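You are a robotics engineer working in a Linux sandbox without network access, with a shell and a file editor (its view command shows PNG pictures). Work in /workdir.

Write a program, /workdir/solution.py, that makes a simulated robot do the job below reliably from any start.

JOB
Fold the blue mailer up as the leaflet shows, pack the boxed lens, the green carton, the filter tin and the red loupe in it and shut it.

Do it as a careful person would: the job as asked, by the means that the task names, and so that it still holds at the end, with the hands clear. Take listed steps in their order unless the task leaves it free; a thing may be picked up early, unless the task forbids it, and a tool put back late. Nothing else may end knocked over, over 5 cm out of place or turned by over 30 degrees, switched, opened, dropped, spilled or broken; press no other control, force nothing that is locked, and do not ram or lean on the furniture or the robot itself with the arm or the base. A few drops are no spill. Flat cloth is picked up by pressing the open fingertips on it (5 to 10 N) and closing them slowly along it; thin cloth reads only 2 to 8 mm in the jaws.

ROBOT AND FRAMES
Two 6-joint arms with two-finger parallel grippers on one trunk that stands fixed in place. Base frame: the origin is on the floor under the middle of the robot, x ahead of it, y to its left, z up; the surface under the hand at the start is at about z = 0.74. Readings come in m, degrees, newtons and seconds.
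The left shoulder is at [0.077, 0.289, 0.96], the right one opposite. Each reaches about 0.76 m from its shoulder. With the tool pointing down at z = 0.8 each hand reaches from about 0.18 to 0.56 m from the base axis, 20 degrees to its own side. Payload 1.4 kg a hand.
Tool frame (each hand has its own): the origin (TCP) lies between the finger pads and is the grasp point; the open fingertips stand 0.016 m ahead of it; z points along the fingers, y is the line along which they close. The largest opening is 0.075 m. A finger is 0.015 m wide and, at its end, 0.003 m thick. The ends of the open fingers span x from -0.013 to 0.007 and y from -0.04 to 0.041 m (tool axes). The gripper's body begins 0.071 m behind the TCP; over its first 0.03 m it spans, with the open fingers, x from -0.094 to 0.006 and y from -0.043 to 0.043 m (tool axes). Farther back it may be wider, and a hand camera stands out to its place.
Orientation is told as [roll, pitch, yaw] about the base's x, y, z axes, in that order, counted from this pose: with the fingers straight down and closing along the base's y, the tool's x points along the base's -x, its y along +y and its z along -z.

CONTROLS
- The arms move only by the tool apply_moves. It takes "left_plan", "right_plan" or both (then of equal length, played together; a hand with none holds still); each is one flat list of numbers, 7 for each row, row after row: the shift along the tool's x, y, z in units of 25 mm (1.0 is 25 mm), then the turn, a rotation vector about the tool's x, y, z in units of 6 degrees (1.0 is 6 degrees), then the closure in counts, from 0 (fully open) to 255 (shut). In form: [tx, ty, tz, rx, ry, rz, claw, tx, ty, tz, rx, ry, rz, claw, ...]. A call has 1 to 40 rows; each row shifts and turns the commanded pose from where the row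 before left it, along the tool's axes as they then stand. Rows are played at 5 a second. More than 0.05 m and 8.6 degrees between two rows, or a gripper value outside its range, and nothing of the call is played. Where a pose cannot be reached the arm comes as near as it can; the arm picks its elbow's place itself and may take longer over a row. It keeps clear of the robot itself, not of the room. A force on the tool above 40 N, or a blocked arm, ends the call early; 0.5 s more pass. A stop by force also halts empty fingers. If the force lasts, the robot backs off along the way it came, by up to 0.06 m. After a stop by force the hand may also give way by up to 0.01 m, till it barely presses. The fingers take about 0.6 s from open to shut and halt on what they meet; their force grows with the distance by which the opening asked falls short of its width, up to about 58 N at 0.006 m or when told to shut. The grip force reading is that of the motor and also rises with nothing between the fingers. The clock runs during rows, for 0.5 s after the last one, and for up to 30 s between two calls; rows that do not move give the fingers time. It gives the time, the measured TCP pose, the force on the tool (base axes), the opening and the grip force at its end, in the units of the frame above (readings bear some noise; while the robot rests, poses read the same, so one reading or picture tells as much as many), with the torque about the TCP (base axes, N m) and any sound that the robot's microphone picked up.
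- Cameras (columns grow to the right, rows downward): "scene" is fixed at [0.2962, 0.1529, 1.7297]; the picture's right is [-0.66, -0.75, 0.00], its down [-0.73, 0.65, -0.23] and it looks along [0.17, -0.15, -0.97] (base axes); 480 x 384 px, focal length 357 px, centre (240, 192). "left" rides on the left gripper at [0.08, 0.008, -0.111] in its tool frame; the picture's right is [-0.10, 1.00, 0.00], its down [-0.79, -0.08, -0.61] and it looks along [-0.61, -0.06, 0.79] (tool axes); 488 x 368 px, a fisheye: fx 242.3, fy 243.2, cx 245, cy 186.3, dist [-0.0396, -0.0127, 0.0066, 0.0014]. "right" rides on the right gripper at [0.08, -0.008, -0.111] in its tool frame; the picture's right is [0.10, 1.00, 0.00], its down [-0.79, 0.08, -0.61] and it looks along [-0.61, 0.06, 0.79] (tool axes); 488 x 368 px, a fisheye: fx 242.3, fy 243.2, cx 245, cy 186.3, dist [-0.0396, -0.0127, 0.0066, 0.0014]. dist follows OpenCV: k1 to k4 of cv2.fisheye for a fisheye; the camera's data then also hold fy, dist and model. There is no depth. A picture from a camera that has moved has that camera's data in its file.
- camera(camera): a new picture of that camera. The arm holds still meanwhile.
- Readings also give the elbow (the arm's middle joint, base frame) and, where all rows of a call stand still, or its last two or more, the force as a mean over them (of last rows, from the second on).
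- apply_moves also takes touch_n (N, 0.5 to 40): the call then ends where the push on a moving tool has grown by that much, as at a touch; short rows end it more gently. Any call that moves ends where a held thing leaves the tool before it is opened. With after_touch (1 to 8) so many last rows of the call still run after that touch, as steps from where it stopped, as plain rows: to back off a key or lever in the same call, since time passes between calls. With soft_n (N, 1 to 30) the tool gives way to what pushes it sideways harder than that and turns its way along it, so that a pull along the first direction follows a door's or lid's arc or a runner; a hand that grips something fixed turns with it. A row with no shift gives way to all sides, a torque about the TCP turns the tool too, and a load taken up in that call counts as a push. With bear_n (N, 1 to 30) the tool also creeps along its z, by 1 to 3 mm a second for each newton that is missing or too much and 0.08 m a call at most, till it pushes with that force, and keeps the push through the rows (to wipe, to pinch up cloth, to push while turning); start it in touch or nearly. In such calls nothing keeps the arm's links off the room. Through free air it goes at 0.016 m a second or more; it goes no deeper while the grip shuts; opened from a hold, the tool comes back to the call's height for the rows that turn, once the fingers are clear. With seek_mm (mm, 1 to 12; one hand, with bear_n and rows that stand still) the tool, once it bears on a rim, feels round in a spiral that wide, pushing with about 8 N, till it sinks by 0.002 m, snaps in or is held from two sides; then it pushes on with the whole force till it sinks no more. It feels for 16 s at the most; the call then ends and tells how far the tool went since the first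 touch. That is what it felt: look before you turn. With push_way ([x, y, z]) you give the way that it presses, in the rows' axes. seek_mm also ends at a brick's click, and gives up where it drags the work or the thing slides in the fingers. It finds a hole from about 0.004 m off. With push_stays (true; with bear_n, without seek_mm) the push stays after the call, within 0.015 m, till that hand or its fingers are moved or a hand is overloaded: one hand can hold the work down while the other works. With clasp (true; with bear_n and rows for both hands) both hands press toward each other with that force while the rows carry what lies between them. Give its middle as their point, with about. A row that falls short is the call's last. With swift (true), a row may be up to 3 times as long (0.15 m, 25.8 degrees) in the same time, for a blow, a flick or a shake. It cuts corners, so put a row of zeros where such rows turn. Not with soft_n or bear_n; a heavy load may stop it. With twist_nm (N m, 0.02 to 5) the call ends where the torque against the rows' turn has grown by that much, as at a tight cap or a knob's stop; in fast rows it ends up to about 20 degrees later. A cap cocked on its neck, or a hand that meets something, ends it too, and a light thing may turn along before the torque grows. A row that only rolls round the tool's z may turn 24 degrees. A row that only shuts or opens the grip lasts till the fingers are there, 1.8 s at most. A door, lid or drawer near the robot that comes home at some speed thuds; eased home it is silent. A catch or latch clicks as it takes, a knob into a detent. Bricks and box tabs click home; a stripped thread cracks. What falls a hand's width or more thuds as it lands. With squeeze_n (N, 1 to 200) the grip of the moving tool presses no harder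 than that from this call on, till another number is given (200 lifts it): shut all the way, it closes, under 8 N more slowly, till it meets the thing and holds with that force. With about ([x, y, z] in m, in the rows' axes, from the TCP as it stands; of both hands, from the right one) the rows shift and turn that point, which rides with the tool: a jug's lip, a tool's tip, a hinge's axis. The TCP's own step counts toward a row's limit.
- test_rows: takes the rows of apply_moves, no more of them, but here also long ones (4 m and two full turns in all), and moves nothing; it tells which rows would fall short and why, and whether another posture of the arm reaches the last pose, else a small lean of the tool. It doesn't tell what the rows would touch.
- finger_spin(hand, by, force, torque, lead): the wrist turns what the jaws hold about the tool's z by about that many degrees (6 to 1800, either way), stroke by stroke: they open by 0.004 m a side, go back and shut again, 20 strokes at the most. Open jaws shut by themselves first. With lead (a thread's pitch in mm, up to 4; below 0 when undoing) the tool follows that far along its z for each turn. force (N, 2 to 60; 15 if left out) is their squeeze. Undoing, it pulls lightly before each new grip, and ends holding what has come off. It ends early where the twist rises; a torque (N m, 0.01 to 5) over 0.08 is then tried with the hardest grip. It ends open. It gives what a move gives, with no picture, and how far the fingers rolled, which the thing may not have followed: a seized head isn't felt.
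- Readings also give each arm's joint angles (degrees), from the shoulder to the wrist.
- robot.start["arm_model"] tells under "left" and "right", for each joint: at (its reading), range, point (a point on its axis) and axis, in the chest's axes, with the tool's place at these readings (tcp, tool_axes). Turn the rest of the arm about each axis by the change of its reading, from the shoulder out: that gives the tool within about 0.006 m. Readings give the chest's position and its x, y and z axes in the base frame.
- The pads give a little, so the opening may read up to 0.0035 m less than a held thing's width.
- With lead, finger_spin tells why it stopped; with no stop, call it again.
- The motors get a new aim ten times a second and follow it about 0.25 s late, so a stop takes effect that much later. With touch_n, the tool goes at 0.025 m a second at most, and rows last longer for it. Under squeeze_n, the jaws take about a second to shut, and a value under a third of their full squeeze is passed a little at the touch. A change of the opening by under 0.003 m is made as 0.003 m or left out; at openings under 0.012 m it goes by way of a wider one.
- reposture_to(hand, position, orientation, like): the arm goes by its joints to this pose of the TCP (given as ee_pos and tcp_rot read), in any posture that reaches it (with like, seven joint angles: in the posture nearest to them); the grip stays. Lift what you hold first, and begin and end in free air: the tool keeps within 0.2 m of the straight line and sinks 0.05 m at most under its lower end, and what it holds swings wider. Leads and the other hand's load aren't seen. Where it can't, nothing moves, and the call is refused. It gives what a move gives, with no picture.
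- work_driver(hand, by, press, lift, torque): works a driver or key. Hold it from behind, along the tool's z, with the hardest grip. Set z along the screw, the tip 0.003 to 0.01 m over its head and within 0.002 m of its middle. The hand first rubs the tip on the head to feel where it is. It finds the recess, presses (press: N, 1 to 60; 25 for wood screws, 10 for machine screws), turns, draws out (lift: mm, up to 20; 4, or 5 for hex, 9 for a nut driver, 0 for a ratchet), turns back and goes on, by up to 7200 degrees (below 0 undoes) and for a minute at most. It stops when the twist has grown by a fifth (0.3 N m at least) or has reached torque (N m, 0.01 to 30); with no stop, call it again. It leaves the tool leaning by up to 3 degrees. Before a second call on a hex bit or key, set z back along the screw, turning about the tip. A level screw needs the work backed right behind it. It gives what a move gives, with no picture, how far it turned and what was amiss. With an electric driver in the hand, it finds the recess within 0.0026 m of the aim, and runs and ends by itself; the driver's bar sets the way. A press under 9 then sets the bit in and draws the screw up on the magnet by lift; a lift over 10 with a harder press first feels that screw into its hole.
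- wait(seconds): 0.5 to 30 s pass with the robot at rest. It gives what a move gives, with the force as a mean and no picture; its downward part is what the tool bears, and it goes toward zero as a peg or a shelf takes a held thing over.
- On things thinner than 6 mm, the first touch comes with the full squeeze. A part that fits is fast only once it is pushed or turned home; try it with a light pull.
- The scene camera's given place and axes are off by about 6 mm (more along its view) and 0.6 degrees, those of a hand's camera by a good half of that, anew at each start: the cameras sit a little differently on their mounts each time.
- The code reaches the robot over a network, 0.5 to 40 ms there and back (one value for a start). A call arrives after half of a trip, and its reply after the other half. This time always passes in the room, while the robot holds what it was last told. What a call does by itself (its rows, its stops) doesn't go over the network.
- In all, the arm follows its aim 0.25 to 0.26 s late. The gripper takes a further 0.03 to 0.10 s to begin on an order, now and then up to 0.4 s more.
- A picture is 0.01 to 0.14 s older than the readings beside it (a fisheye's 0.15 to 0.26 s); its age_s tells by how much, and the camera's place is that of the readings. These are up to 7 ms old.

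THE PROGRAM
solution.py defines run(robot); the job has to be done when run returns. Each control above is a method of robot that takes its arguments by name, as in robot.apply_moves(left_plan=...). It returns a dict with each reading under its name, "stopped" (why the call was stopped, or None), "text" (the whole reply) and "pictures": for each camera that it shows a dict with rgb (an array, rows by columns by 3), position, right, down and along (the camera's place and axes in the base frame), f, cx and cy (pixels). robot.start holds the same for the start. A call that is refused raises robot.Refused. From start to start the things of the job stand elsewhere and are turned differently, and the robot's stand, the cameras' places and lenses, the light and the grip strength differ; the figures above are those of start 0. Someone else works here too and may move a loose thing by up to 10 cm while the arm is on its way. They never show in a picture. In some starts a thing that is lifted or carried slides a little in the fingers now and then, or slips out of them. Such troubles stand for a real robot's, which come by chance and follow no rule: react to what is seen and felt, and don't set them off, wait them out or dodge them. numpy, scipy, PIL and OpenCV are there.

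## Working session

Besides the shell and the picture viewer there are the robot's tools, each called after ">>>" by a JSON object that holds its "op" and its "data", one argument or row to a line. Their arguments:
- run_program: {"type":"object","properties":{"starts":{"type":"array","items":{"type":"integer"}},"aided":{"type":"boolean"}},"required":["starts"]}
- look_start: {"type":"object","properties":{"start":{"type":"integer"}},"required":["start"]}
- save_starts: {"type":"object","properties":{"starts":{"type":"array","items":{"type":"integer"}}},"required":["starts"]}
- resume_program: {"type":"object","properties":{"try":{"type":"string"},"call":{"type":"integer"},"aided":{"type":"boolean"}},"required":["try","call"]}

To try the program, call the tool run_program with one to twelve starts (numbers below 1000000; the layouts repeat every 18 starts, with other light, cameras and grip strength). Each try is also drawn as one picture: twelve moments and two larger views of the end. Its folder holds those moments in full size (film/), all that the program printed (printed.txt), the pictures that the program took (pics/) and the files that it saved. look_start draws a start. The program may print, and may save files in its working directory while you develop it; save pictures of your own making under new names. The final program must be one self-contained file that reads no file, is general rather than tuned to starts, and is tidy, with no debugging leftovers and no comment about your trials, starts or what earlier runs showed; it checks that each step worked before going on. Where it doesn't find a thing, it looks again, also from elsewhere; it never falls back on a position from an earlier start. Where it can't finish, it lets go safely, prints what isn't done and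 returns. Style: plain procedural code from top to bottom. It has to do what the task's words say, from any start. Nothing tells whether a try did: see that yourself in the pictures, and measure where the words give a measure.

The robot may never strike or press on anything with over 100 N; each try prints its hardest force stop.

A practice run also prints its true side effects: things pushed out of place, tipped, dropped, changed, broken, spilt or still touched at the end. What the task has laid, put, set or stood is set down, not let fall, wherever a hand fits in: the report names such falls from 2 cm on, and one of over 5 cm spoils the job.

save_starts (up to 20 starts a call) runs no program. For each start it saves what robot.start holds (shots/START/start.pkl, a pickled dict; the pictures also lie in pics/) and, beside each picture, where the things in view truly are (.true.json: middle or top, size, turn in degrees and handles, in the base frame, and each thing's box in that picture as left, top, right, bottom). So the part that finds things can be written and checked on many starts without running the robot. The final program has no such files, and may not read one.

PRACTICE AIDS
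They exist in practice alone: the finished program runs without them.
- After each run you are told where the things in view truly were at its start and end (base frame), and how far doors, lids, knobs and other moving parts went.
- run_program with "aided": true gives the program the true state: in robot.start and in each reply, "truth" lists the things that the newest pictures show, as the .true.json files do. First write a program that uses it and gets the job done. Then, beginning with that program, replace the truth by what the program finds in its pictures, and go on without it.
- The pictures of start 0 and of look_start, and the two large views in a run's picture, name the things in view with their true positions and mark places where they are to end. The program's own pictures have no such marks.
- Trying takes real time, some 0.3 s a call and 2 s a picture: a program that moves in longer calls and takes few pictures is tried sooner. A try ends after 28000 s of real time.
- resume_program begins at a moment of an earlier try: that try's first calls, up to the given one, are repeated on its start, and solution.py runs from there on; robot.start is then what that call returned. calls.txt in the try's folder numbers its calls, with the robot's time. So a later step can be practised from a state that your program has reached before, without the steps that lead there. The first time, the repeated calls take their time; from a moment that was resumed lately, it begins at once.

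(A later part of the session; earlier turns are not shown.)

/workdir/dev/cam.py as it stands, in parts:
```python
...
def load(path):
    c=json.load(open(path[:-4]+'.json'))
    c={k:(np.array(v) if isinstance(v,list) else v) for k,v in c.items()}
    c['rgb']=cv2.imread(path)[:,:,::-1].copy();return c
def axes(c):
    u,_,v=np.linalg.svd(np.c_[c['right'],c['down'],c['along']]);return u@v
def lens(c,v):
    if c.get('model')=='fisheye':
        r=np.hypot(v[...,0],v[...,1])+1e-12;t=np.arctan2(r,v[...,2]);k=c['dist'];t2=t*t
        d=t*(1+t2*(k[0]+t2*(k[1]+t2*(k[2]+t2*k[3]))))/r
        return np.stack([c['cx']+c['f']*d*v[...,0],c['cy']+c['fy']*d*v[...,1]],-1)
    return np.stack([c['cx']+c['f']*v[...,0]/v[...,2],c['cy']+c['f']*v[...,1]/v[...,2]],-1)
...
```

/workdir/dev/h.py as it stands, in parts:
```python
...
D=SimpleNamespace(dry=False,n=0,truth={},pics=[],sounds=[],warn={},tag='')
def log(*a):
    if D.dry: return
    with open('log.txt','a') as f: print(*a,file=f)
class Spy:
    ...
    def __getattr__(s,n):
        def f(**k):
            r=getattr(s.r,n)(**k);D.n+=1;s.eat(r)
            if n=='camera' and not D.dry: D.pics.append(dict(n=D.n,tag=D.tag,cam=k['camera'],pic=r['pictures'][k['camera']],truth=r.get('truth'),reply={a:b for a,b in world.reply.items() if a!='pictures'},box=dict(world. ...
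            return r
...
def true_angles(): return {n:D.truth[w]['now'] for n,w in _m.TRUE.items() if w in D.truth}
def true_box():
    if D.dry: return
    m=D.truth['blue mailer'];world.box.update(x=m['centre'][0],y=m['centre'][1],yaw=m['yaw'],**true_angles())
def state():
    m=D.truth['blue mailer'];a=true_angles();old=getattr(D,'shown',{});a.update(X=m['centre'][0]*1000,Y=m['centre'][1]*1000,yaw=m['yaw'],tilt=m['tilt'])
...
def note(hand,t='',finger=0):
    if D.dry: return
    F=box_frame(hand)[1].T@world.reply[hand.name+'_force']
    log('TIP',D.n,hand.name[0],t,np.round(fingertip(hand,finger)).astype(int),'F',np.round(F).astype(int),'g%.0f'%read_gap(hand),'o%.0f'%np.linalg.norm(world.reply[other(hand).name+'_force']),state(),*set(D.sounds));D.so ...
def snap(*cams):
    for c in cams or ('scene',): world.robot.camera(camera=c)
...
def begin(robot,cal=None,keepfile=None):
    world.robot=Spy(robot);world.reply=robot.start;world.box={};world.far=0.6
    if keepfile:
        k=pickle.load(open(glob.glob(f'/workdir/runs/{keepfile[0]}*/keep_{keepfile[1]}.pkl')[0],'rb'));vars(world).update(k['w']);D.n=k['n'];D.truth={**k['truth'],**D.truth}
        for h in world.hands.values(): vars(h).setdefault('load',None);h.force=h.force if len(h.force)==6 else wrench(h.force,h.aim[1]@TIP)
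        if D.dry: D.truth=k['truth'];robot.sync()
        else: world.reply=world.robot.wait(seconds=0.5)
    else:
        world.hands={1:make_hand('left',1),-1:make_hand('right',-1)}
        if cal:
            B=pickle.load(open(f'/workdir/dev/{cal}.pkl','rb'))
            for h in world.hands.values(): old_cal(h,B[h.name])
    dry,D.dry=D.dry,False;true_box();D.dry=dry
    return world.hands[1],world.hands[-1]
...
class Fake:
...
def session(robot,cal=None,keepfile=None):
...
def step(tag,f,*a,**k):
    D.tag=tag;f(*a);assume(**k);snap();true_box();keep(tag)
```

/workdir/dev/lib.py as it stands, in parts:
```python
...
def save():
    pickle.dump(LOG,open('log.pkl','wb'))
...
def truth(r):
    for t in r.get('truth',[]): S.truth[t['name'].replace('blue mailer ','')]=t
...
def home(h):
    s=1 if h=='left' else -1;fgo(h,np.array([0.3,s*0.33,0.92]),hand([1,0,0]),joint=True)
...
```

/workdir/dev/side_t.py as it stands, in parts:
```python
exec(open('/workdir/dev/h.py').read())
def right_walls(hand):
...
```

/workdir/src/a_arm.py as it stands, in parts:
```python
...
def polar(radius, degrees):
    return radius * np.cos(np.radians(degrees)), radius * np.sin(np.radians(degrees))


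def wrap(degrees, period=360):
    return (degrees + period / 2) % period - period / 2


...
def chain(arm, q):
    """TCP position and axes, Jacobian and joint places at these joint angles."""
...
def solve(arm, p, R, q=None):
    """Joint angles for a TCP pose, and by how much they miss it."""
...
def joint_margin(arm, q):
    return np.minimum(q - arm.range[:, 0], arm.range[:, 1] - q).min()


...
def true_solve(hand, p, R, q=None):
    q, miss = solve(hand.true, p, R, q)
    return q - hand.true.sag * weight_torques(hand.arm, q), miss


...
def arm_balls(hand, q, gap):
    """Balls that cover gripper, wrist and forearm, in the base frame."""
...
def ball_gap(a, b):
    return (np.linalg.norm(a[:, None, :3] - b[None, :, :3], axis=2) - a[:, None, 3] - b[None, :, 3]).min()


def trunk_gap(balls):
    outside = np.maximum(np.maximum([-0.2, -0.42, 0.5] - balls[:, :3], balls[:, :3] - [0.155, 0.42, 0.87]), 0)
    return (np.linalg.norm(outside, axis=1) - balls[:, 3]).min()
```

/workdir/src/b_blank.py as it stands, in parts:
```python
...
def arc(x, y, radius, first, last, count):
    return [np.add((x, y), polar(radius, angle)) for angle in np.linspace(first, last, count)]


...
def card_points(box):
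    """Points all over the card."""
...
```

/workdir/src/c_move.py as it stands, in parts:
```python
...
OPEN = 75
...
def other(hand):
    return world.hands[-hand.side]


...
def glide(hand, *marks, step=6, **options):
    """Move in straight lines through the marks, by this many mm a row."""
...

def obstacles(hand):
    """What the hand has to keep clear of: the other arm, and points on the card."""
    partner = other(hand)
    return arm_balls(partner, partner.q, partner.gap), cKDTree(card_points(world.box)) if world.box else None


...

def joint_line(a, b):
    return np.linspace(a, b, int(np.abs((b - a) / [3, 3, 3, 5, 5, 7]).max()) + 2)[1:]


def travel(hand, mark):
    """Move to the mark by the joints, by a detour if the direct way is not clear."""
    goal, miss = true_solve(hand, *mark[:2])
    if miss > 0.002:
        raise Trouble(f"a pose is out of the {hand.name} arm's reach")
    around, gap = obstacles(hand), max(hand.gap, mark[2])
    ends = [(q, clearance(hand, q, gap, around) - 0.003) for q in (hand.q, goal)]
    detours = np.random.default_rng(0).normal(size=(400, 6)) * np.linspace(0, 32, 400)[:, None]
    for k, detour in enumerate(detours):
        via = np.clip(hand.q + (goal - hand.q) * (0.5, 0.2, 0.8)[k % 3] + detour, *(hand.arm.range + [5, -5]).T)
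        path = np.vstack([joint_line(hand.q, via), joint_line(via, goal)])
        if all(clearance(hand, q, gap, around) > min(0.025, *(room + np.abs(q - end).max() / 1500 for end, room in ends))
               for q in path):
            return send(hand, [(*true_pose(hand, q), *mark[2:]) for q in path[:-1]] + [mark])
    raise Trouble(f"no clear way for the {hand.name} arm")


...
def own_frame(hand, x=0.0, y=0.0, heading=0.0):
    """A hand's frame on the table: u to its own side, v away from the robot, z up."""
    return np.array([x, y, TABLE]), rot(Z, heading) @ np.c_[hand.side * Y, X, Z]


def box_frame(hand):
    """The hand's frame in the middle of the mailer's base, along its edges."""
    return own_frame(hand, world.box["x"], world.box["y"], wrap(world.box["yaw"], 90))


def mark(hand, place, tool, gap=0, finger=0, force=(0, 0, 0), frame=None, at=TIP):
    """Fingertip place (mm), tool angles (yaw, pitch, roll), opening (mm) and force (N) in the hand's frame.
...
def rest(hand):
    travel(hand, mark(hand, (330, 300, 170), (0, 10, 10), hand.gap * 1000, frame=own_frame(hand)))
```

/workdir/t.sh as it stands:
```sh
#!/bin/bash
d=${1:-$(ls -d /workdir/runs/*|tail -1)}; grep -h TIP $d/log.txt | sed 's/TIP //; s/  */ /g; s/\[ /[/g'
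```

View /tmp/v.png

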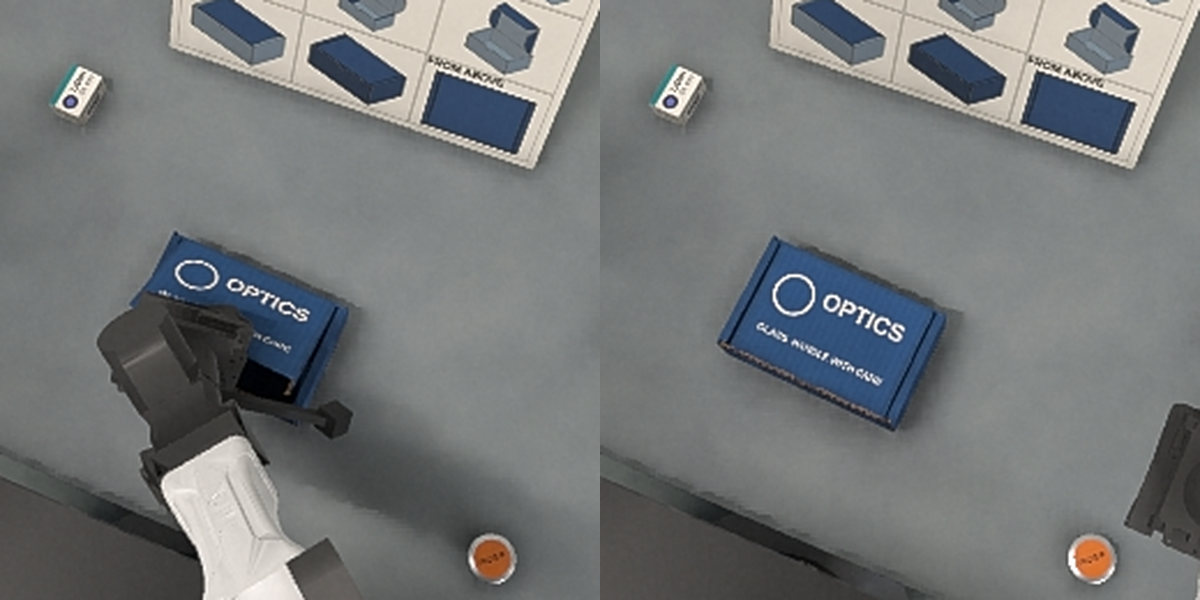

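```bash
cd /workdir; python3 - <<'EOF'
import json,glob
for n in range(18):
    T={}
    for f in glob.glob(f'/workdir/shots/{n}/pics/*.true.json'):
        for t in json.load(open(f))['things']: T[t['name']]=t
    print(n,' '.join(f"{k.split()[1][:4]}({t['centre'][0]:.2f},{t['centre'][1]:.2f},{t['yaw']:.0f})"+('' if n else str(t['size'])) for k,t in sorted(T.items()) if 'mailer' not in k), len({str(t['size']) for k,t in T.items() if 'mailer' not in k}), sum(sum(t['size']) for k,t in T.items() if 'mailer' not in k).__round__(3))
EOF
cat dev/vis0.py dev/cal.py; grep -n "def calib_poses" -A45 dev/lib.py
```

```text
0 lens(0.38,0.22,-65)[0.052, 0.036, 0.027] tin(0.40,-0.34,164)[0.045, 0.045, 0.02] cart(0.52,0.34,26)[0.056, 0.034, 0.022] loup(0.54,-0.31,-17)[0.038, 0.038, 0.028] 4 0.441
1 lens(0.30,0.47,174) tin(0.24,-0.25,77) cart(0.39,0.29,-65) loup(0.37,-0.32,46) 4 0.441
2 lens(0.41,0.30,112) tin(0.29,-0.28,-35) cart(0.21,0.22,-23) loup(0.27,-0.46,-85) 4 0.441
3 lens(0.48,0.28,-69) tin(0.35,-0.23,145) cart(0.35,0.29,22) loup(0.66,-0.08,-6) 4 0.441
4 lens(0.56,0.26,-4) tin(0.27,-0.32,-48) cart(0.38,0.36,-169) loup(0.53,-0.38,-46) 4 0.441
5 lens(0.41,0.27,-54) tin(0.47,-0.27,-14) cart(0.37,0.44,-39) loup(0.61,-0.27,93) 4 0.441
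6 lens(0.47,0.36,113) tin(0.49,-0.36,-159) cart(0.32,0.20,-113) loup(0.33,-0.36,-73) 4 0.441
7 lens(0.49,0.23,117) tin(0.40,-0.36,-111) cart(0.39,0.28,154) loup(0.48,-0.30,150) 4 0.441
8 lens(0.44,0.17,118) tin(0.58,-0.51,54) cart(0.44,0.26,-96) loup(0.36,-0.45,132) 4 0.441
9 lens(0.39,0.37,-152) tin(0.48,-0.37,25) cart(0.42,0.25,-14) loup(0.40,-0.31,-134) 4 0.441
10 lens(0.49,0.33,-46) tin(0.41,-0.35,-168) cart(0.59,0.18,20) loup(0.52,-0.46,-145) 4 0.441
11 lens(0.34,0.29,-96) tin(0.64,-0.29,-132) cart(0.62,0.27,-84) loup(0.41,-0.31,77) 4 0.441
12 lens(0.38,0.32,64) tin(0.24,-0.29,-136) cart(0.49,0.24,-17) loup(0.41,-0.34,98) 4 0.441
13 lens(0.54,0.28,35) tin(0.40,-0.24,-48) cart(0.37,0.36,43) loup(0.26,-0.29,16) 4 0.441
14 lens(0.39,0.24,-85) tin(0.35,-0.30,94) cart(0.29,0.30,-104) loup(0.32,-0.44,65) 4 0.441
15 lens(0.58,0.23,-111) tin(0.62,-0.31,-62) cart(0.47,0.24,135) loup(0.44,-0.30,111) 4 0.441
16 lens(0.39,0.16,-27) tin(0.57,-0.54,-114) cart(0.49,0.23,-111) loup(0.41,-0.41,66) 4 0.441
17 lens(0.55,0.29,-171) tin(0.42,-0.48,-173) cart(0.60,0.11,-99) loup(0.64,-0.49,-113) 4 0.441
import numpy as np,cv2
from cam import *
from model import *
from kin import *
from scipy.ndimage import map_coordinates
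EP,EN=flat_edges()
def blueness(c):
    im=cv2.GaussianBlur(c['rgb'].astype(np.float32),(0,0),0.7)
    return (im[...,2]-im[...,0])/(im.sum(-1)+30),im.mean(-1)
def fit_cam(c,Rm,tm,show=None):
    """camera pose given the flat blank at Rm,tm"""
    b,g=blueness(c);R=axes(c);t=c['position'].copy()
    P=EP@Rm.T+tm;N=EN@Rm.T
    im=cv2.GaussianBlur(c['rgb'].astype(np.float32),(0,0),0.7)
    for rng in (30,30,20,12,8,5,3,3):
        uv=lens(c,(P-t)@R);T=np.cross(N,Rm[:,2]);tt=lens(c,(P+T*1e-3-t)@R)-uv
        n=np.c_[tt[:,1],-tt[:,0]];n/=np.linalg.norm(n,axis=1)[:,None]
        n*=np.sign(((lens(c,(P+N*1e-3-t)@R)-uv)*n).sum(1))[:,None]
        s=np.arange(-rng-3,rng+3.01,0.5);Q=uv[:,None]+s[None,:,None]*n[:,None]
        B=map_coordinates(b,[Q[...,1],Q[...,0]],order=1,cval=np.nan);G=map_coordinates(g,[Q[...,1],Q[...,0]],order=1)
        D=np.nan_to_num(B[:,:-12]-B[:,12:])*(G[:,12:]>0.95*G[:,:-12])*(G[:,12:]>55)
        D=D*np.exp(-0.5*(s[6:-6]/(rng*1.2))**2)
        k=D.argmax(1);ok=D.max(1)>0.06
        off=np.zeros(len(P))
        for i in np.nonzero(ok)[0]:
            col=np.stack([map_coordinates(im[...,ch],[Q[i,k[i]:k[i]+13,1],Q[i,k[i]:k[i]+13,0]],order=1) for ch in range(3)],1)
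            d=col[-1]-col[0];a=np.clip((col-col[0])@d/(d@d+1e-6),0,1)
            off[i]=s[k[i]]+0.5*((1-a).sum()-0.5)
        tgt=uv+off[:,None]*n
        for it in range(4):
            def res(d):
                R2=Rot.from_rotvec(d[:3]).as_matrix()@R
                return ((lens(c,(P[ok]-t-d[3:])@R2)-tgt[ok])*n[ok]).sum(1)
            r=res(np.zeros(6));J=np.stack([(res(np.eye(6)[j]*1e-5)-r)/1e-5 for j in range(6)],1)
            w=1/(1+(r/max(0.5,rng/4))**2)
            H=J.T@(J*w[:,None])+np.diag([1/.05**2]*3+[1/.01**2]*3)*(rng/6)**2
            d=-np.linalg.solve(H,J.T@(w*r));R=Rot.from_rotvec(d[:3]).as_matrix()@R;t=t+d[3:]
    if show is not None:
        o=cv2.resize(c['rgb'][:,:,::-1],None,fx=2,fy=2)
        for p,k in zip(lens(c,(P-t)@R),ok): cv2.circle(o,tuple(np.round((p+.25)*2).astype(int)),1,(0,255,0) if k else (0,0,255),-1)
        show.append(o)
    return R,t,int((np.abs(r)<1).sum()),float(np.median(np.abs(r))),H
def true_pose(truth):
    A=[];B=[]
    for n,w in TRUE.items():
        t=truth.get(w)
        piv={'front':(0,-59),'back':(0,59),'lid':(0,117.3),'tuck':(0,232),'fear':(90,-88.3),'bear':(90,88.3),'outer':(93,0),'top':(151.5,0),'inner':(158,0),'wing':(82,173)}[n.rstrip('LR')]
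        if t: A.append([piv[0]*(-1 if n[-1]=='L' else 1)/1000,piv[1]/1000]);B.append(t['pivot'][:2])
    A.append([0,0]);B.append(truth['blue mailer']['centre'][:2])
    A=np.array(A);B=np.array(B);a=A-A.mean(0);b=B-B.mean(0)
    yaw=np.degrees(np.arctan2((a[:,0]*b[:,1]-a[:,1]*b[:,0]).sum(),(a*b).sum()));R=rot([0,0,1],yaw)
    return R,np.r_[B.mean(0)-R[:2,:2]@A.mean(0),0.7415]
import numpy as np
from kin import *
from scipy.optimize import least_squares
NP=60
PRI=np.r_[[2.]*6,[0.5]*3,[0.25]*15,[3.]*3,[1.]*15,[0.1,0.15,0.15,0.5,0.5,0.5],[0.4]*3,[3.]*3,[0.3]*3,[1.0]*3]
def grav(A,q):
    p,R,J,P=fk(A,q,True)
    pts=[(P[1]+P[2])/2,(P[2]+P[3])/2,P[4],p-0.11*R[:,2]-0.04*R[:,0]];g=np.zeros(6)
    for c,m,f in zip(pts,[1.0,0.9,0.4,0.75],[1,2,3,5]):
        d=c-P[:f+1];g[:f+1]+=-9.81*m*(d[:,1]*J[3,:f+1]-d[:,0]*J[4,:f+1])
    return g
def bend(A,x):
    B=dict(A);ax=A['ax']+np.cross(np.radians(x[6:24].reshape(6,3)),A['ax'])
    r=np.cumsum(np.radians(x[6:24].reshape(6,3)),0);B['ax']=np.array([Rot.from_rotvec(r[i]).apply(A['ax'][i]) for i in range(6)])
    pt=A['pt'].copy();d=x[24:42].reshape(6,3)*1e-3;pt[0]+=d[0]
    for i in range(1,6): pt[i]=pt[i-1]+Rot.from_rotvec(r[i-1]).apply(A['pt'][i]-A['pt'][i-1])+d[i]
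    B['pt']=pt;B['tcp']=pt[5]+Rot.from_rotvec(r[5]).apply(A['tcp']-A['pt'][5])+A['R']@x[57:60]*1e-3
    B['R']=Rot.from_rotvec(r[5]).as_matrix()@A['R']@Rot.from_rotvec(np.radians(x[54:57])).as_matrix()
    B['off']=x[:6];B['sag']=x[42:48]+[0,0.06,0.06,0.7,0.7,0.7];B['nom']=A
    B['mR']=Rot.from_rotvec(np.radians(x[48:51])).as_matrix();B['mt']=x[51:54]*1e-3
    return B
def true_fk(B,q,g=None): return fk(B,q+B['off']+B['sag']*(grav(B['nom'],q) if g is None else g))
def true_ik(B,p,R,q0=None):
    C=dict(B);C['rng']=B['rng']+B['off'][:,None]
    qt,e=ik(C,p,R,None if q0 is None else q0+B['off'])
    q=qt-B['off'];q=qt-B['off']-B['sag']*grav(B['nom'],q)
    return q,e
def calibrate(A,E):
    Q=[ik(A,d['p'],d['R'],d['q'])[0] for d in E];G=[grav(A,q) for q in Q]
    def res(x):
        B=bend(A,x);out=[]
        for d,q,g in zip(E,Q,G):
            p,R=true_fk(B,q,g)
            Rc=R@B['mR']@d['R'].T@d['Rn'];tc=p+R@(d['R'].T@(d['tn']-d['p'])+B['mt'])
            a=rotvec(d['Rc']@Rc.T);b=d['tc']-tc+np.cross(a,d['p']-d['tn'])
            out.append(np.r_[np.degrees(a)/0.17,b/0.0007])
        return np.r_[np.ravel(out),x/PRI]
    r=least_squares(res,np.zeros(NP),method='lm',max_nfev=400)
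    return bend(A,r.x),r.x,r.fun[:6*len(E)].reshape(-1,6).std(0)*[.17,.17,.17,.7,.7,.7]
156:def calib_poses(h,m,n,seed=1):
157-    s=1 if h=='left' else -1;rng=np.random.default_rng(seed);out=[]
158-    while len(out)<n:
159-        p=np.array([rng.uniform(.3,.5),s*rng.uniform(-.08,.2),rng.uniform(.79,.9)])
160-        R=rot([0,0,1],rng.uniform(-110,30)*s)@rpy(rng.uniform(-35,35),rng.uniform(-35,10),0)
161-        q,e=ik(S.arm[h],p,R)
162-        if e>1e-4 or margin(S.arm[h],q)<6: continue
163-        H,arm=balls(S.arm[h],q,0.075)
164-        if gap_body(H,arm)<0.04 or (H[:,2]-H[:,3]).min()<0.785: continue
165-        c=p+R@[.08,0,-.111];d=R@[-.61,0,.79];v=m-c
166-        if v@d/np.linalg.norm(v)<0.6: continue
167-        out.append((q,p,R))
168-    o=[out.pop(0)]
169-    while out: o.append(out.pop(int(np.argmin([np.abs(a[0]-o[-1][0]).max() for a in out]))))
170-    return o
171-def calib_all():
172-    from vis0 import true_pose,fit_cam,axes
173-    B={}
174-    for h,s in (('right',-1),('left',1)): jgo(h,[0.27,s*0.42,0.97],rpy(0,0,0))
175-    look('scene');Rm,tm=true_pose(S.truth)
176-    for h,s in (('right',-1),('left',1)):
177-        E=[]
178-        for q,p,R in calib_poses(h,tm+Rm@[0,.05,0],24):
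179-            if S.cmd[h][0][2]<0.83: go(h,S.cmd[h][0]+[0,0,0.03])
180-            jgo(h,p,R);play({h:[(p,R,0)]*2});c=look(h)
181-            Rc,tc,n,r,H=fit_cam(c,Rm,tm);log('fit',n,r)
182-            if n>60: E.append(dict(p=pose(h)[0],R=pose(h)[1],q=joints(h),Rn=axes(c),tn=c['position'],Rc=Rc,tc=tc))
183-        go(h,S.cmd[h][0]+[0,0,0.05]);jgo(h,[0.27,s*0.42,0.97],rpy(0,0,0))
184-        B[h],x,r=calibrate(S.arm[h],E);log('TIP cal',h,len(E),r,x[:6])
185-    return B
186-# ---- gap logging and dry run
187-_to_cmd=to_cmd
188-def to_cmd(h,way,ff=1.0):
189-    o='left' if h=='right' else 'right';O=np.r_[balls(S.arm[o],S.q[o],width(S.claw[o]))];g=[9,9,9];out=[]
190-    for w in way:
191-        out+=_to_cmd(h,[w],ff);H,arm=balls(S.arm[h],S.q[h],width(w[2]));p,R=S.aim[h];T=hand_balls(width(w[2]))
192-        g=np.minimum(g,[gap(np.r_[H,arm],O),gap_body(H,arm),margin(S.arm[h],S.q[h])/1000])
193-    if S.dry and (g<[0.025,0.02,0.004]).any(): print('  gap',h,S.tag,inM(S.aim[h][0]),'other %.0f body %.0f joint %.0f'%tuple(g*1000))
194-    log('    gap',np.round(g*1000))
195-    return out
196-S.dry=False;S.tag=''
197-class Fake:
198-    def __init__(s,n,truth=None):
199-        s.start=pickle.load(open(f'/workdir/shots/{n}/start.pkl','rb'));import json
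200-        s.start['truth']=json.load(open(f'/workdir/shots/{n}/pics/000_scene.true.json'))['things'];s.r=dict(s.start,text='',stopped=None);S.dry=True
201-        s.p={h:(np.array(s.start[h+'_ee_pos']),rpy(*s.start[h+'_tcp_rot'])) for h in ('left','right')};s.r.pop('truth')
```

```bash
cd /workdir; python3 - <<'EOF'
import re
p='src/b_blank.py';s=open(p).read()
s+='''

# ---------------------------------------------------------------- the things to pack

def make_item(size, place, pitch):
    """Size (mm), place in the mailer (mm to the left and to the back) and the pitch of the hand that gets it there."""
    round_ = size[0] == size[1]
    corners = arc(0, 0, 0.5, 0, 345, 24) if round_ else [(0.5, 0.5), (-0.5, 0.5), (-0.5, -0.5), (0.5, -0.5)]
    return SimpleNamespace(size=size, round=round_, outline=np.multiply(corners, size[:2]) / 1000, place=place, pitch=pitch)


ITEMS = {"red loupe": make_item((38, 38, 28), (-33, 32), 43), "boxed lens": make_item((52, 36, 27), (28, 33), 43),
         "filter tin": make_item((45, 45, 20), (35, -18), 27), "green carton": make_item((56, 34, 22), (-29, -16), 27)}


def item_points(name):
    """Points on the rim and the top of a thing."""
    item, (x, y, yaw) = ITEMS[name], world.items[name]
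    rim = np.vstack(np.linspace(item.outline, np.roll(item.outline, 1, 0), 2 if item.round else 8))
    layers = [np.c_[rim * share, np.full(len(rim), item.size[2] * height / 1000)] for share, height in ((1, 0.4), (1, 1), (0.4, 1))]
    return np.vstack(layers) @ rot(Z, yaw).T + [x, y, TABLE]
'''
open(p,'w').write(s)
p='src/c_move.py';s=open(p).read()
a=s.index('def obstacles');b=s.index('def joint_line')
s=s[:a]+'''def obstacles(hand, but=None):
    """What the hand has to keep clear of: the other arm, and points on the card and the things."""
    partner = other(hand)
    points = [item_points(name) for name in world.items if name not in (but, hand.load)]
    points.append(card_points(world.box) if world.box else np.zeros((1, 3)))
    return arm_balls(partner, partner.q, partner.gap), cKDTree(np.vstack(points))


def clearance(hand, q, gap, around, floor=TABLE + 0.03):
    """The least distance of the arm from the other arm, the trunk, the table, the leaflet, the card and the things."""
    balls = arm_balls(hand, q, gap)
    return min(ball_gap(balls, around[0]) - 0.01, trunk_gap(balls), (balls[:, 2] - balls[:, 3]).min() - floor,
               world.far + 0.03 - (balls[:, 0] + balls[:, 3] - 0.25 * (balls[:, 2] - TABLE)).max(),
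               (around[1].query(balls[:, :3])[0] - balls[:, 3]).min())


'''+s[b:]
s=s.replace("around, gap = obstacles(hand), max(hand.gap, mark[2])","around, gap = obstacles(hand), OPEN / 1000 if hand.load else max(hand.gap, mark[2])")
open(p,'w').write(s)
p='dev/h.py';s=open(p).read()
s=s.replace("world.box={};world.far=0.6","world.box={};world.far=0.6;world.items={}")
s=s.replace("**true_angles())\n","**true_angles());true_items()\n")
s+='''
def true_items():
    for n in ITEMS:
        if n in D.truth: world.items[n]=(*D.truth[n]['centre'][:2],D.truth[n]['yaw'])
def item_state():
    o,A=box_frame(world.hands[1])
    log('TIP items',*[f"{n.split()[1]}{np.round(A.T@(np.array(D.truth[n]['centre'])-o)*1000).astype(int)} {wrap(D.truth[n]['yaw']-world.box['yaw'],180):.0f} t{D.truth[n]['tilt']}" for n in ITEMS if n in D.truth])
'''
open(p,'w').write(s)
EOF
cat > src/g_pack.py <<'EOF'
# ---------------------------------------------------------------- packing and shutting

def grasp_mark(hand, frame, pitch, gap, back=0, up=0):
    """The hand on a thing that stands at the frame's origin, or drawn back and up from there (mm)."""
    return mark(hand, (0, -2 - back, 7 + up), (0, pitch, 0), gap, frame=frame)


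def way_in(hand, frame, pitch, gap):
    back, up = polar(65, 90 - pitch)
    return [grasp_mark(hand, frame, pitch, gap, back, up + 25), grasp_mark(hand, frame, pitch, gap, 10, 25),
            grasp_mark(hand, frame, pitch, gap)]


def ease(hand, marks, around):
    """How well the arm can take these poses: its least room (mm) or twice its least joint margin (degrees)."""
    q, rooms = None, []
    for p, R, gap, _ in marks:
        q, miss = true_solve(hand, p, R, q)
        if miss > 0.001:
            return -100
        rooms += [clearance(hand, q, gap, around, 0) * 1000, 2 * joint_margin(hand.arm, q)]
    return min(rooms)


def grasps(name, pitches):
    """Ways to take a thing by its ends, the easiest first: (ease, hand, heading, pitch)."""
    x, y, yaw = world.items[name]
    found = []
    for hand in world.hands.values():
        around = obstacles(hand, name)
        for heading in range(-165, 181, 15) if ITEMS[name].round else (yaw + 90, yaw - 90):
            for pitch in pitches:
                marks = way_in(hand, own_frame(hand, x, y, heading), pitch, OPEN)
                found.append((min(ease(hand, marks, around), 60) + 20 * hand.side * y, hand, heading, pitch))
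    return sorted(found, key=lambda grasp: -grasp[0])


def pick(hand, name, heading, pitch):
    frame = own_frame(hand, *world.items[name][:2], heading)
    marks = way_in(hand, frame, pitch, OPEN)
    travel(hand, marks[0])
    snap(hand.name)
    glide(hand, *marks[1:])
    glide(hand, *[grasp_mark(hand, frame, pitch, 0)] * 8, squeeze_n=8)
    note(hand, 'grip')
    hand.load = name
    glide(hand, grasp_mark(hand, frame, pitch, 0, 0, 10), grasp_mark(hand, frame, pitch, 0, 20, 100), step=10)
    note(hand, 'lifted')
    snap(hand.name)


def lower_into_mailer(hand, name):
    item, box = ITEMS[name], world.box
    origin = np.array([box["x"], box["y"], 0]) + rot(Z, box["yaw"]) @ [-item.place[0], item.place[1], 0] / 1000
    frame = own_frame(hand, *origin[:2], box["yaw"] + 90)
    way = ((50, 105, 0), (50, 45, 0), (30, 15, 0), (5, 7, 0)) if item.place[1] > 0 else ((10, 105, 8), (9, 33, 8), (6, 15, 3))

    def marks(gap):
        return [grasp_mark(hand, frame, item.pitch + lean, gap, back, up) for back, up, lean in (*way, (0, 2, 0))]

    travel(hand, marks(0)[0])
    glide(hand, *marks(0)[1:])
    note(hand, 'set')
    gap, hand.load = item.size[0] + 6, None
    glide(hand, *[marks(gap)[-1]] * 4, *marks(gap)[-2::-1], squeeze_n=200)
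    note(hand, 'out')
    world.items[name] = (*origin[:2], box["yaw"])
    rest(hand)


def pack(name):
    score, hand, heading, pitch = grasps(name, [ITEMS[name].pitch])[0]
    print(name, score, hand.name, heading, pitch)
    pick(hand, name, heading, pitch)
    lower_into_mailer(hand, name)


def astride(hand, lid, tuck, lean, gap, on_lid=4, on_tuck=1.5):
    """One fingertip on the lid and one on the tuck flap, to both sides of their crease."""
    (along, out), (down, front) = (np.array([polar(1, angle + 90), polar(1, angle)]) for angle in (lid, lid + tuck))
    back = np.linalg.solve(np.c_[along, down], 2 * (out - front) - polar(gap, lean))[0]
    v, z = 59 + (115 - back) * along + 2 * out
    return mark(hand, (0, v, z), (90, 25, -lean), gap, 1, (0, *(-on_lid * out - on_tuck * front)))


def shut_lid(hand):
    """Lead the lid down with one finger while the other keeps the tuck flap in, then press the lid home."""
    def tip(v, z, lean, gap, load=0):
        return mark(hand, (0, v, z), (90, 25, -lean), gap, 1, (0, 0, -load))

    travel(hand, tip(68, 215, 0, 48))
    glide(hand, tip(68, 178, 0, 48))
    for a in [(0, 105, 0, 42, 0, 2), (15, 110, 3, 40, 3), (30, 114, 6, 38), (45, 117, 12, 38), (58, 120, 20, 38), (67, 120, 25, 38), (75, 118, 28, 38)]:
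        glide(hand, astride(hand, *a)); note(hand, a[:2], 1)
    for a in [(-18, 80, 10, 55, 4), (-26, 70, -5, 70, 5), (-32, 60, -8, 70, 6), (-32, 60, -8, 70, 14), (-32, 60, -8, 70), (-32, 100, -8, 70)]:
        glide(hand, tip(*a)); note(hand, a, 1)
    rest(hand)
EOF
cat > solution.py <<'EOF'
exec(open('/workdir/dev/h.py').read())
def run(robot):
  with session(robot,keepfile=('074','wings')) as (L,R):
    world.far=0.66
    for n in ITEMS: step(n.split()[1],pack,n);item_state()
    step('shut',shut_lid,R);item_state()
if __name__=='__main__': run(Fake(4))
EOF
cd /tmp && time python3 /workdir/solution.py
```

```text
red loupe 67.62 right -75 43
boxed lens -94.78 left 86.0 43
TIP FAIL Trouble a pose is out of the left arm's reach | travel:134 < pick:41 < pack:74 < step:130 |  l:[331. -94. 170.] F[-0.9, -0.7, -0.1] q[-15.   2. 115.  60.  76. -10.]  r:[329. -71. 170.] F[-0.4, -0.2, 0.7] q[-16.  -4. 121.  54.  76. -14.]
  near ('loupe', 'r', 'wingR') (-1, array([33, 10, 19]))
  near ('loupe', 'r', 'tuck') (-3, array([33, 30,  9]))
real	0m5.105s
user	0m4.828s
sys	0m0.133s
```

```bash
cd /workdir; cat dev/cam.py; cat > /tmp/m.py <<'EOF'
import pickle,numpy as np,cv2,sys
sys.path.insert(0,'/workdir/dev')
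from cam import *
T=[]
for n in range(18):
    c=pickle.load(open(f'/workdir/shots/{n}/start.pkl','rb'))['pictures']['scene']
    ys,xs=np.meshgrid(np.linspace(.75,-.75,330),np.linspace(.95,0,209));P=np.c_[xs.ravel(),ys.ravel(),np.full(xs.size,.74)]
    uv=lens(c,(P-c['position'])@axes(c)).astype(np.float32).reshape(209,330,2)
    im=cv2.remap(c['rgb'],uv[...,0],uv[...,1],cv2.INTER_LINEAR)
    for x in (.2,.4,.6):
        for y in (-.6,-.4,-.2,0,.2,.4,.6): cv2.circle(im,(int((.75-y)*219.3),int((.95-x)*219)),1,(255,255,0),-1)
    cv2.putText(im,str(n),(4,16),0,.6,(255,0,0),2);T.append(im)
T+=[T[0]*0]*2
cv2.imwrite('/tmp/v.png',np.vstack([np.hstack(T[i:i+4]) for i in range(0,20,4)])[...,::-1])
EOF
python3 /tmp/m.py
```

```text
import numpy as np,cv2,json
def load(path):
    c=json.load(open(path[:-4]+'.json'))
    c={k:(np.array(v) if isinstance(v,list) else v) for k,v in c.items()}
    c['rgb']=cv2.imread(path)[:,:,::-1].copy();return c
def axes(c):
    u,_,v=np.linalg.svd(np.c_[c['right'],c['down'],c['along']]);return u@v
def lens(c,v):
    if c.get('model')=='fisheye':
        r=np.hypot(v[...,0],v[...,1])+1e-12;t=np.arctan2(r,v[...,2]);k=c['dist'];t2=t*t
        d=t*(1+t2*(k[0]+t2*(k[1]+t2*(k[2]+t2*k[3]))))/r
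        return np.stack([c['cx']+c['f']*d*v[...,0],c['cy']+c['fy']*d*v[...,1]],-1)
    return np.stack([c['cx']+c['f']*v[...,0]/v[...,2],c['cy']+c['f']*v[...,1]/v[...,2]],-1)
def proj(c,P): return lens(c,(np.asarray(P)-c['position'])@axes(c))
def unlens(c,uv):
    uv=np.asarray(uv,float)
    x=(uv[...,0]-c['cx'])/c['f'];y=(uv[...,1]-c['cy'])/c.get('fy',c['f'])
    if c.get('model')=='fisheye':
        d=np.hypot(x,y)+1e-12;t=d.copy();k=c['dist']
        for _ in range(8):
            t2=t*t;t=d/(1+t2*(k[0]+t2*(k[1]+t2*(k[2]+t2*k[3]))))
        return np.stack([np.sin(t)*x/d,np.sin(t)*y/d,np.cos(t)],-1)
    v=np.stack([x,y,np.ones_like(x)],-1);return v/np.linalg.norm(v,axis=-1,keepdims=True)
def ray(c,uv): return unlens(c,uv)@axes(c).T
def warp(c,P):
    uv=proj(c,P).astype(np.float32);return cv2.remap(c['rgb'],uv[...,0],uv[...,1],cv2.INTER_CUBIC)
```

View /tmp/v.png

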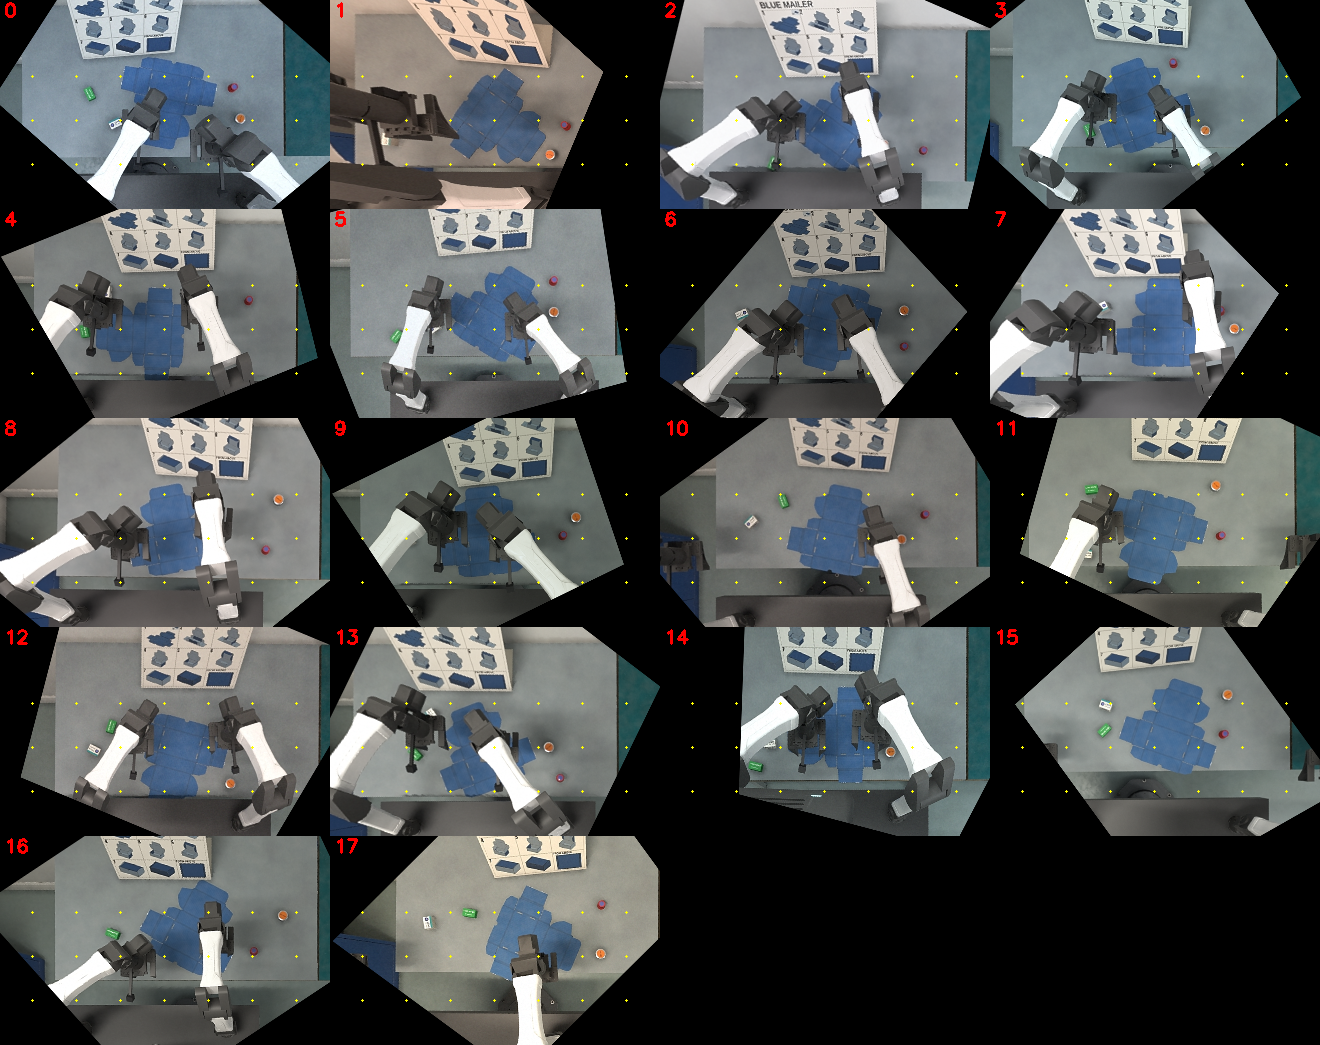

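```bash
cd /workdir; python3 - <<'EOF'
p='src/g_pack.py';s=open(p).read()
a=s.index('def grasps');b=s.index('def pick')
s=s[:a]+'''def grasps(name, pitches, turns):
    """Ways to take a thing, the easiest first: (ease, hand, heading, pitch). At no turn it is taken by its ends."""
    x, y, yaw = world.items[name]
    headings = range(-160, 181, 20) if ITEMS[name].round else [yaw + 90 + turn for turn in turns]
    found = []
    for hand in world.hands.values():
        around = obstacles(hand, name)
        for heading, pitch in itertools.product(headings, pitches):
            room = ease(hand, way_in(hand, own_frame(hand, x, y, heading), pitch, OPEN), around)
            found.append((min(room, 50) + 30 * min(hand.side * y, 0) - pitch / 10, hand, heading, pitch))
    return sorted(found, key=lambda grasp: -grasp[0])


'''+s[b:]
a=s.index('def pack(');b=s.index('def astride')
s=s[:a]+'''def park(name):
    """Stand a thing at the side of the table, turned so that it can be packed from there."""
    item, plans = ITEMS[name], []
    for room, hand, heading, pitch in grasps(name, (0, 15, 30, 45), (0, 90, 180, 270))[:3]:
        turn = 0 if item.round else wrap(heading - world.items[name][2] - 90, 180)
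        around = obstacles(hand, name)
        for x, facing, flip in itertools.product((0.39, 0.45, 0.51, 0.57), range(-60, 61, 30), (1, -1)):
            put, take = (own_frame(hand, x, 0.4 * hand.side, facing + extra) for extra in (turn * flip, 0))
            rooms = [ease(hand, way_in(hand, frame, lean, OPEN), around) for frame, lean in ((put, pitch), (take, item.pitch))]
            plans.append((min(room, *rooms) + min(*rooms, 70) / 4, hand, heading, pitch, put, facing))
    _, hand, heading, pitch, put, facing = max(plans, key=lambda plan: plan[0])
    print('park', name, _, hand.name, heading, pitch, put[0], facing)
    pick(hand, name, heading, pitch)
    travel(hand, way_in(hand, put, pitch, 0)[0])
    glide(hand, *way_in(hand, put, pitch, 0)[1:])
    hand.load = None
    marks = way_in(hand, put, pitch, OPEN)
    glide(hand, *[marks[-1]] * 3, *marks[-2::-1], squeeze_n=200)
    world.items[name] = (*put[0][:2], facing + 90)
    rest(hand)


def pack(name):
    if grasps(name, [ITEMS[name].pitch], (0, 180))[0][0] < 8:
        park(name)
        snap(); true_box()
    room, hand, heading, pitch = grasps(name, [ITEMS[name].pitch], (0, 180))[0]
    print(name, room, hand.name, heading, pitch)
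    pick(hand, name, heading, pitch)
    lower_into_mailer(hand, name)


'''+s[b:]
open(p,'w').write(s)
EOF
cd /tmp && time python3 /workdir/solution.py
```

```text
red loupe 45.7 right -80 43
park boxed lens 64.5 left 356.0 30 [0.57 0.4  0.74] -30
boxed lens 45.7 left 330 43
filter tin 39.94674535972341 right -80 27
green carton 32.33901580100921 left -79.0 27
  near ('loupe', 'r', 'wingR') (-1, array([33, 10, 19]))
  near ('loupe', 'r', 'tuck') (-3, array([33, 30,  9]))
  near ('lens', 'l', 'wingL') (-2, array([28, 21, 16]))
  near ('lens', 'l', 'tuck') (0, array([28, 31,  9]))
  near ('tin', 'r', 'wingL') (-6, array([-35, -22,  13]))
  near ('carton', 'l', 'wingR') (-4, array([-29, -20,  13]))
  near ('carton', 'l', 'tuck') (3, array([-29, -18,   9]))
  near ('shut', 'r', 'tuck') (-9, array([  0, -10, 122]))
real	0m17.480s
user	0m17.556s
sys	0m0.056s
```

>>> {"op": "resume_program", "data": {
  "try": "074_start4",
  "call": 272,
  "aided": true
}}

```text
start 4: the program ran to its end; ended at 651 s after 8 calls; force stops 0; side effects: red loupe is still touched; picture: runs/076_start4/film.png
truly, at the start (base frame, m): blue mailer middle [0.368, 0.029, 0.741], turned -2.0 degrees; boxed lens middle [0.557, 0.261, 0.753], turned -4.0 degrees; blue mailer inside top [0.368, 0.033, 0.743], turned -2.0 degrees; green carton middle [0.381, 0.359, 0.751], turned -169.0 degrees; filter tin middle [0.271, -0.317, 0.75], turned -48.0 degrees; red loupe middle [0.526, -0.381, 0.754], turned -46.0 degrees; blue mailer lid middle [0.374, 0.204, 0.741], turned to -0.0 degrees (shut 90.0, open 0.0); blue mailer back wall middle [0.371, 0.117, 0.741], turned to -0.0 degrees (shut 90.0, open 0.0); blue mailer left lid wing middle [0.271, 0.209, 0.741],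 turned to 0.0 degrees (shut 90.0, open 0.0); blue mailer front wall middle [0.364, -0.058, 0.741], turned to 0.0 degrees (shut 90.0, open 0.0); blue mailer left back ear middle [0.255, 0.12, 0.741], turned to 0.0 degrees (shut 90.0, open 0.0); blue mailer tuck flap middle [0.377, 0.286, 0.741], turned to -0.0 degrees (shut 90.0, open 0.0); blue mailer right lid wing middle [0.478, 0.201, 0.741], turned to 0.0 degrees (shut 90.0, open 0.0); blue mailer right back ear middle [0.487, 0.111, 0.741], turned to 0.0 degrees (shut 90.0, open 0.0); blue mailer right front ear middle [0.48, -0.062, 0.741], turned to -0.0 degrees (shut 90.0, open 0.0); blue mailer left front ear middle [0.248, -0.053, 0.741], turned to -0.0 degrees (shut 90.0, open 0.0)
truly, at the end (base frame, m): blue mailer middle [0.382, -0.004, 0.741], turned -92.0 degrees; boxed lens middle [0.557, 0.261, 0.753], turned -4.0 degrees; blue mailer inside top [0.386, -0.004, 0.743], turned -92.0 degrees; green carton middle [0.381, 0.36, 0.751], turned -169.0 degrees; filter tin middle [0.271, -0.317, 0.75], turned -48.0 degrees; red loupe middle [0.276, -0.311, 0.946], turned 8.0 degrees; blue mailer right lid wing middle [0.418, -0.085, 0.859], turned to 95.3 degrees (shut 90.0, open 0.0); blue mailer right wall top middle [0.378, -0.094, 0.799], turned to 91.4 degrees (shut 90.0, open 0.0); blue mailer left wall top middle [0.385, 0.086, 0.799], turned to 91.9 degrees (shut 90.0, open 0.0); blue mailer right outer wall middle [0.378, -0.098, 0.771], turned to 89.5 degrees (shut 90.0, open 0.0); blue mailer left lid wing middle [0.423, 0.074, 0.859], turned to 95.7 degrees (shut 90.0, open 0.0); blue mailer right inner wall middle [0.379, -0.09, 0.771], turned to 87.9 degrees (shut 90.0, open 0.0); blue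 mailer left outer wall middle [0.385, 0.089, 0.771], turned to 89.5 degrees (shut 90.0, open 0.0); blue mailer left inner wall middle [0.385, 0.082, 0.771], turned to 87.4 degrees (shut 90.0, open 0.0); blue mailer tuck flap middle [0.419, -0.005, 0.921], turned to 74.8 degrees (shut 90.0, open 0.0); blue mailer front wall middle [0.323, -0.002, 0.77], turned to 90.6 degrees (shut 90.0, open 0.0)
truly, parts that move: blue mailer lid turns from 90 (shut) to 0 (open) degrees: -0 at the start, -0.9 to -0 on the way, -0.9 at the end; blue mailer back wall turns from 90 (shut) to 0 (open) degrees: -0 at the start, -0 to 89.8 on the way, 89.8 at the end; blue mailer left lid wing turns from 90 (shut) to 0 (open) degrees: 0 at the start, 0 to 95.7 on the way, 95.7 at the end; blue mailer front wall turns from 90 (shut) to 0 (open) degrees: 0 at the start, 0 to 90.6 on the way, 90.6 at the end; blue mailer left back ear turns from 90 (shut) to 0 (open) degrees: 0 at the start, 0 to 0 on the way, 0 at the end; blue mailer tuck flap turns from 90 (shut) to 0 (open) degrees: -0 at the start, -0 to 74.8 on the way, 74.8 at the end; blue mailer right lid wing turns from 90 (shut) to 0 (open) degrees: 0 at the start, 0 to 95.3 on the way, 95.3 at the end; blue mailer right back ear turns from 90 (shut) to 0 (open) degrees: 0 at the start, 0 to 0 on the way, 0 at the end
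red loupe 45.7 right -80 43
```

```bash
cd /workdir; ./t.sh; cat > dev/grid.py <<'EOF'
import sys,glob
from PIL import Image,ImageDraw
d=sorted(glob.glob('/workdir/runs/*'))[-1] if sys.argv[1]=='-' else glob.glob(f'/workdir/runs/{sys.argv[1]}*')[0]
fs=sorted(glob.glob(d+'/pics/*.png'),key=lambda f:int(f.split('/')[-1].split('_')[0]));fs=eval('fs['+sys.argv[2]+']')
n=4 if len(fs)>6 else 3;w,h=1440//n,1104//n
o=Image.new('RGB',(1440,h*((len(fs)+n-1)//n)))
for i,f in enumerate(fs):
    im=Image.open(f).convert('RGB').resize((w,h),Image.LANCZOS);ImageDraw.Draw(im).text((2,2),f.split('/')[-1],fill='red');o.paste(im,(i%n*w,i//n*h))
o.save('/tmp/v.png')
EOF
python3 dev/grid.py - 0:16
```

```text
277 r grip [374 156 5] F [0 0 3] g37 o1 front=91 back=90 tuck=75 fearR=90 bearR=90 outerR=90 topR=91 innerR=88 wingR=95 fearL=90 bearL=90 outerL=90 topL=92 innerL=87 wingL=96 X=382 Y=-4 yaw=-92
278 r lifted [351 149 103] F [-1 1 -1] g37 o1 
FAIL Trouble a pose is out of the right arm's reach | send:94 < send:82 < travel:143 < lower_into_mailer:61 < pack:100 < step:130 | right hand out of reach, approached as far as the arm can: row 22 (row 22: the arm would meet the robot's body; short by 0.007 m and 2.0 degrees) l:[330. -93. 174.] F[0.7, -0.1, -0.7] q[-15. 2. 115. 60. 76. -10.] r:[315. -90. 198.] F[1.6, 1.7, 0.9] q[39. -24. 145. 46. 152. 40.] 
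```

View /tmp/v.png

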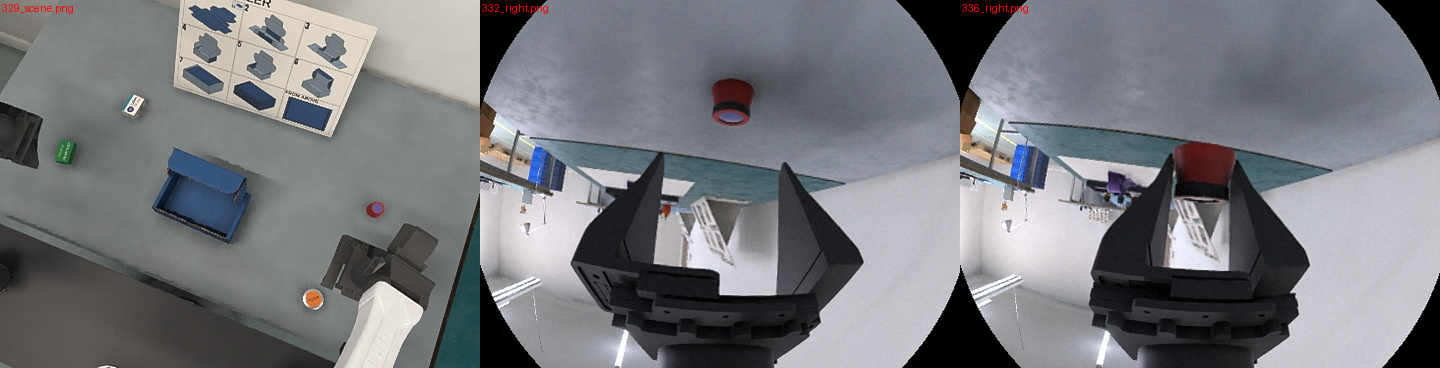

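```bash
cd /workdir; cat > /tmp/t.py <<'EOF'
exec(open('/workdir/dev/h.py').read())
L,R=begin(Fake(4),keepfile=('074','wings'))
q=np.array([39,-24,145,46,152,40.])
p,Rm,J,P=chain(R.arm,q);print(p,Rm[:,2],'\n',P,R.arm.range.T)
B=arm_balls(R,q,.037);i=np.argsort(B[:,0]-B[:,3])[:4];print(B[i],i,len(B),trunk_gap(B))
f=own_frame(R,.526,-.381,-80);print(true_solve(R,*grasp_mark(R,f,43,0,20,100)[:2]))
f=own_frame(R,.414,-.037,0)
for b,u in ((50,105),(50,45),(0,0)): print(true_solve(R,*grasp_mark(R,f,43,0,b,u)[:2]))
EOF
python3 /tmp/t.py; tail -3 runs/076_start4/calls.txt
```

```text
[ 0.269 -0.303  0.946] [ 0.638 -0.62  -0.457] 
 [[ 0.06  -0.3    0.919]
 [ 0.075 -0.288  0.96 ]
 [-0.008 -0.355  1.201]
 [ 0.179 -0.203  1.126]
 [ 0.222 -0.169  1.063]
 [ 0.215 -0.215  1.038]] [[-148.  -88.    2.  -88.    2. -118.]
 [ 173.  118.  175.   88.  178.  118.]]
[[ 0.004 -0.352  1.197  0.042]
 [ 0.035 -0.327  1.185  0.042]
 [ 0.066 -0.301  1.173  0.042]
 [ 0.097 -0.276  1.161  0.042]] [42 43 44 45] 54 0.04437539065934006
(array([  2.385,  39.881,  81.648,  49.487, 130.837,  79.704]), np.float64(5.93219698590142e-08))
(array([ 51.655,  13.488, 122.267,  11.771, 120.21 ,  43.047]), np.float64(1.432336831249872e-07))
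(array([ 51.784,  22.342, 127.396,  -2.166, 120.249,  43.188]), np.float64(3.0214033380129017e-07))
(array([ 45.547,  35.132, 121.324, -12.159, 117.035,  36.956]), np.float64(2.9494265252311014e-07))
278 643.6 s apply_moves
279 643.6 s camera
280 650.8 s apply_moves
```

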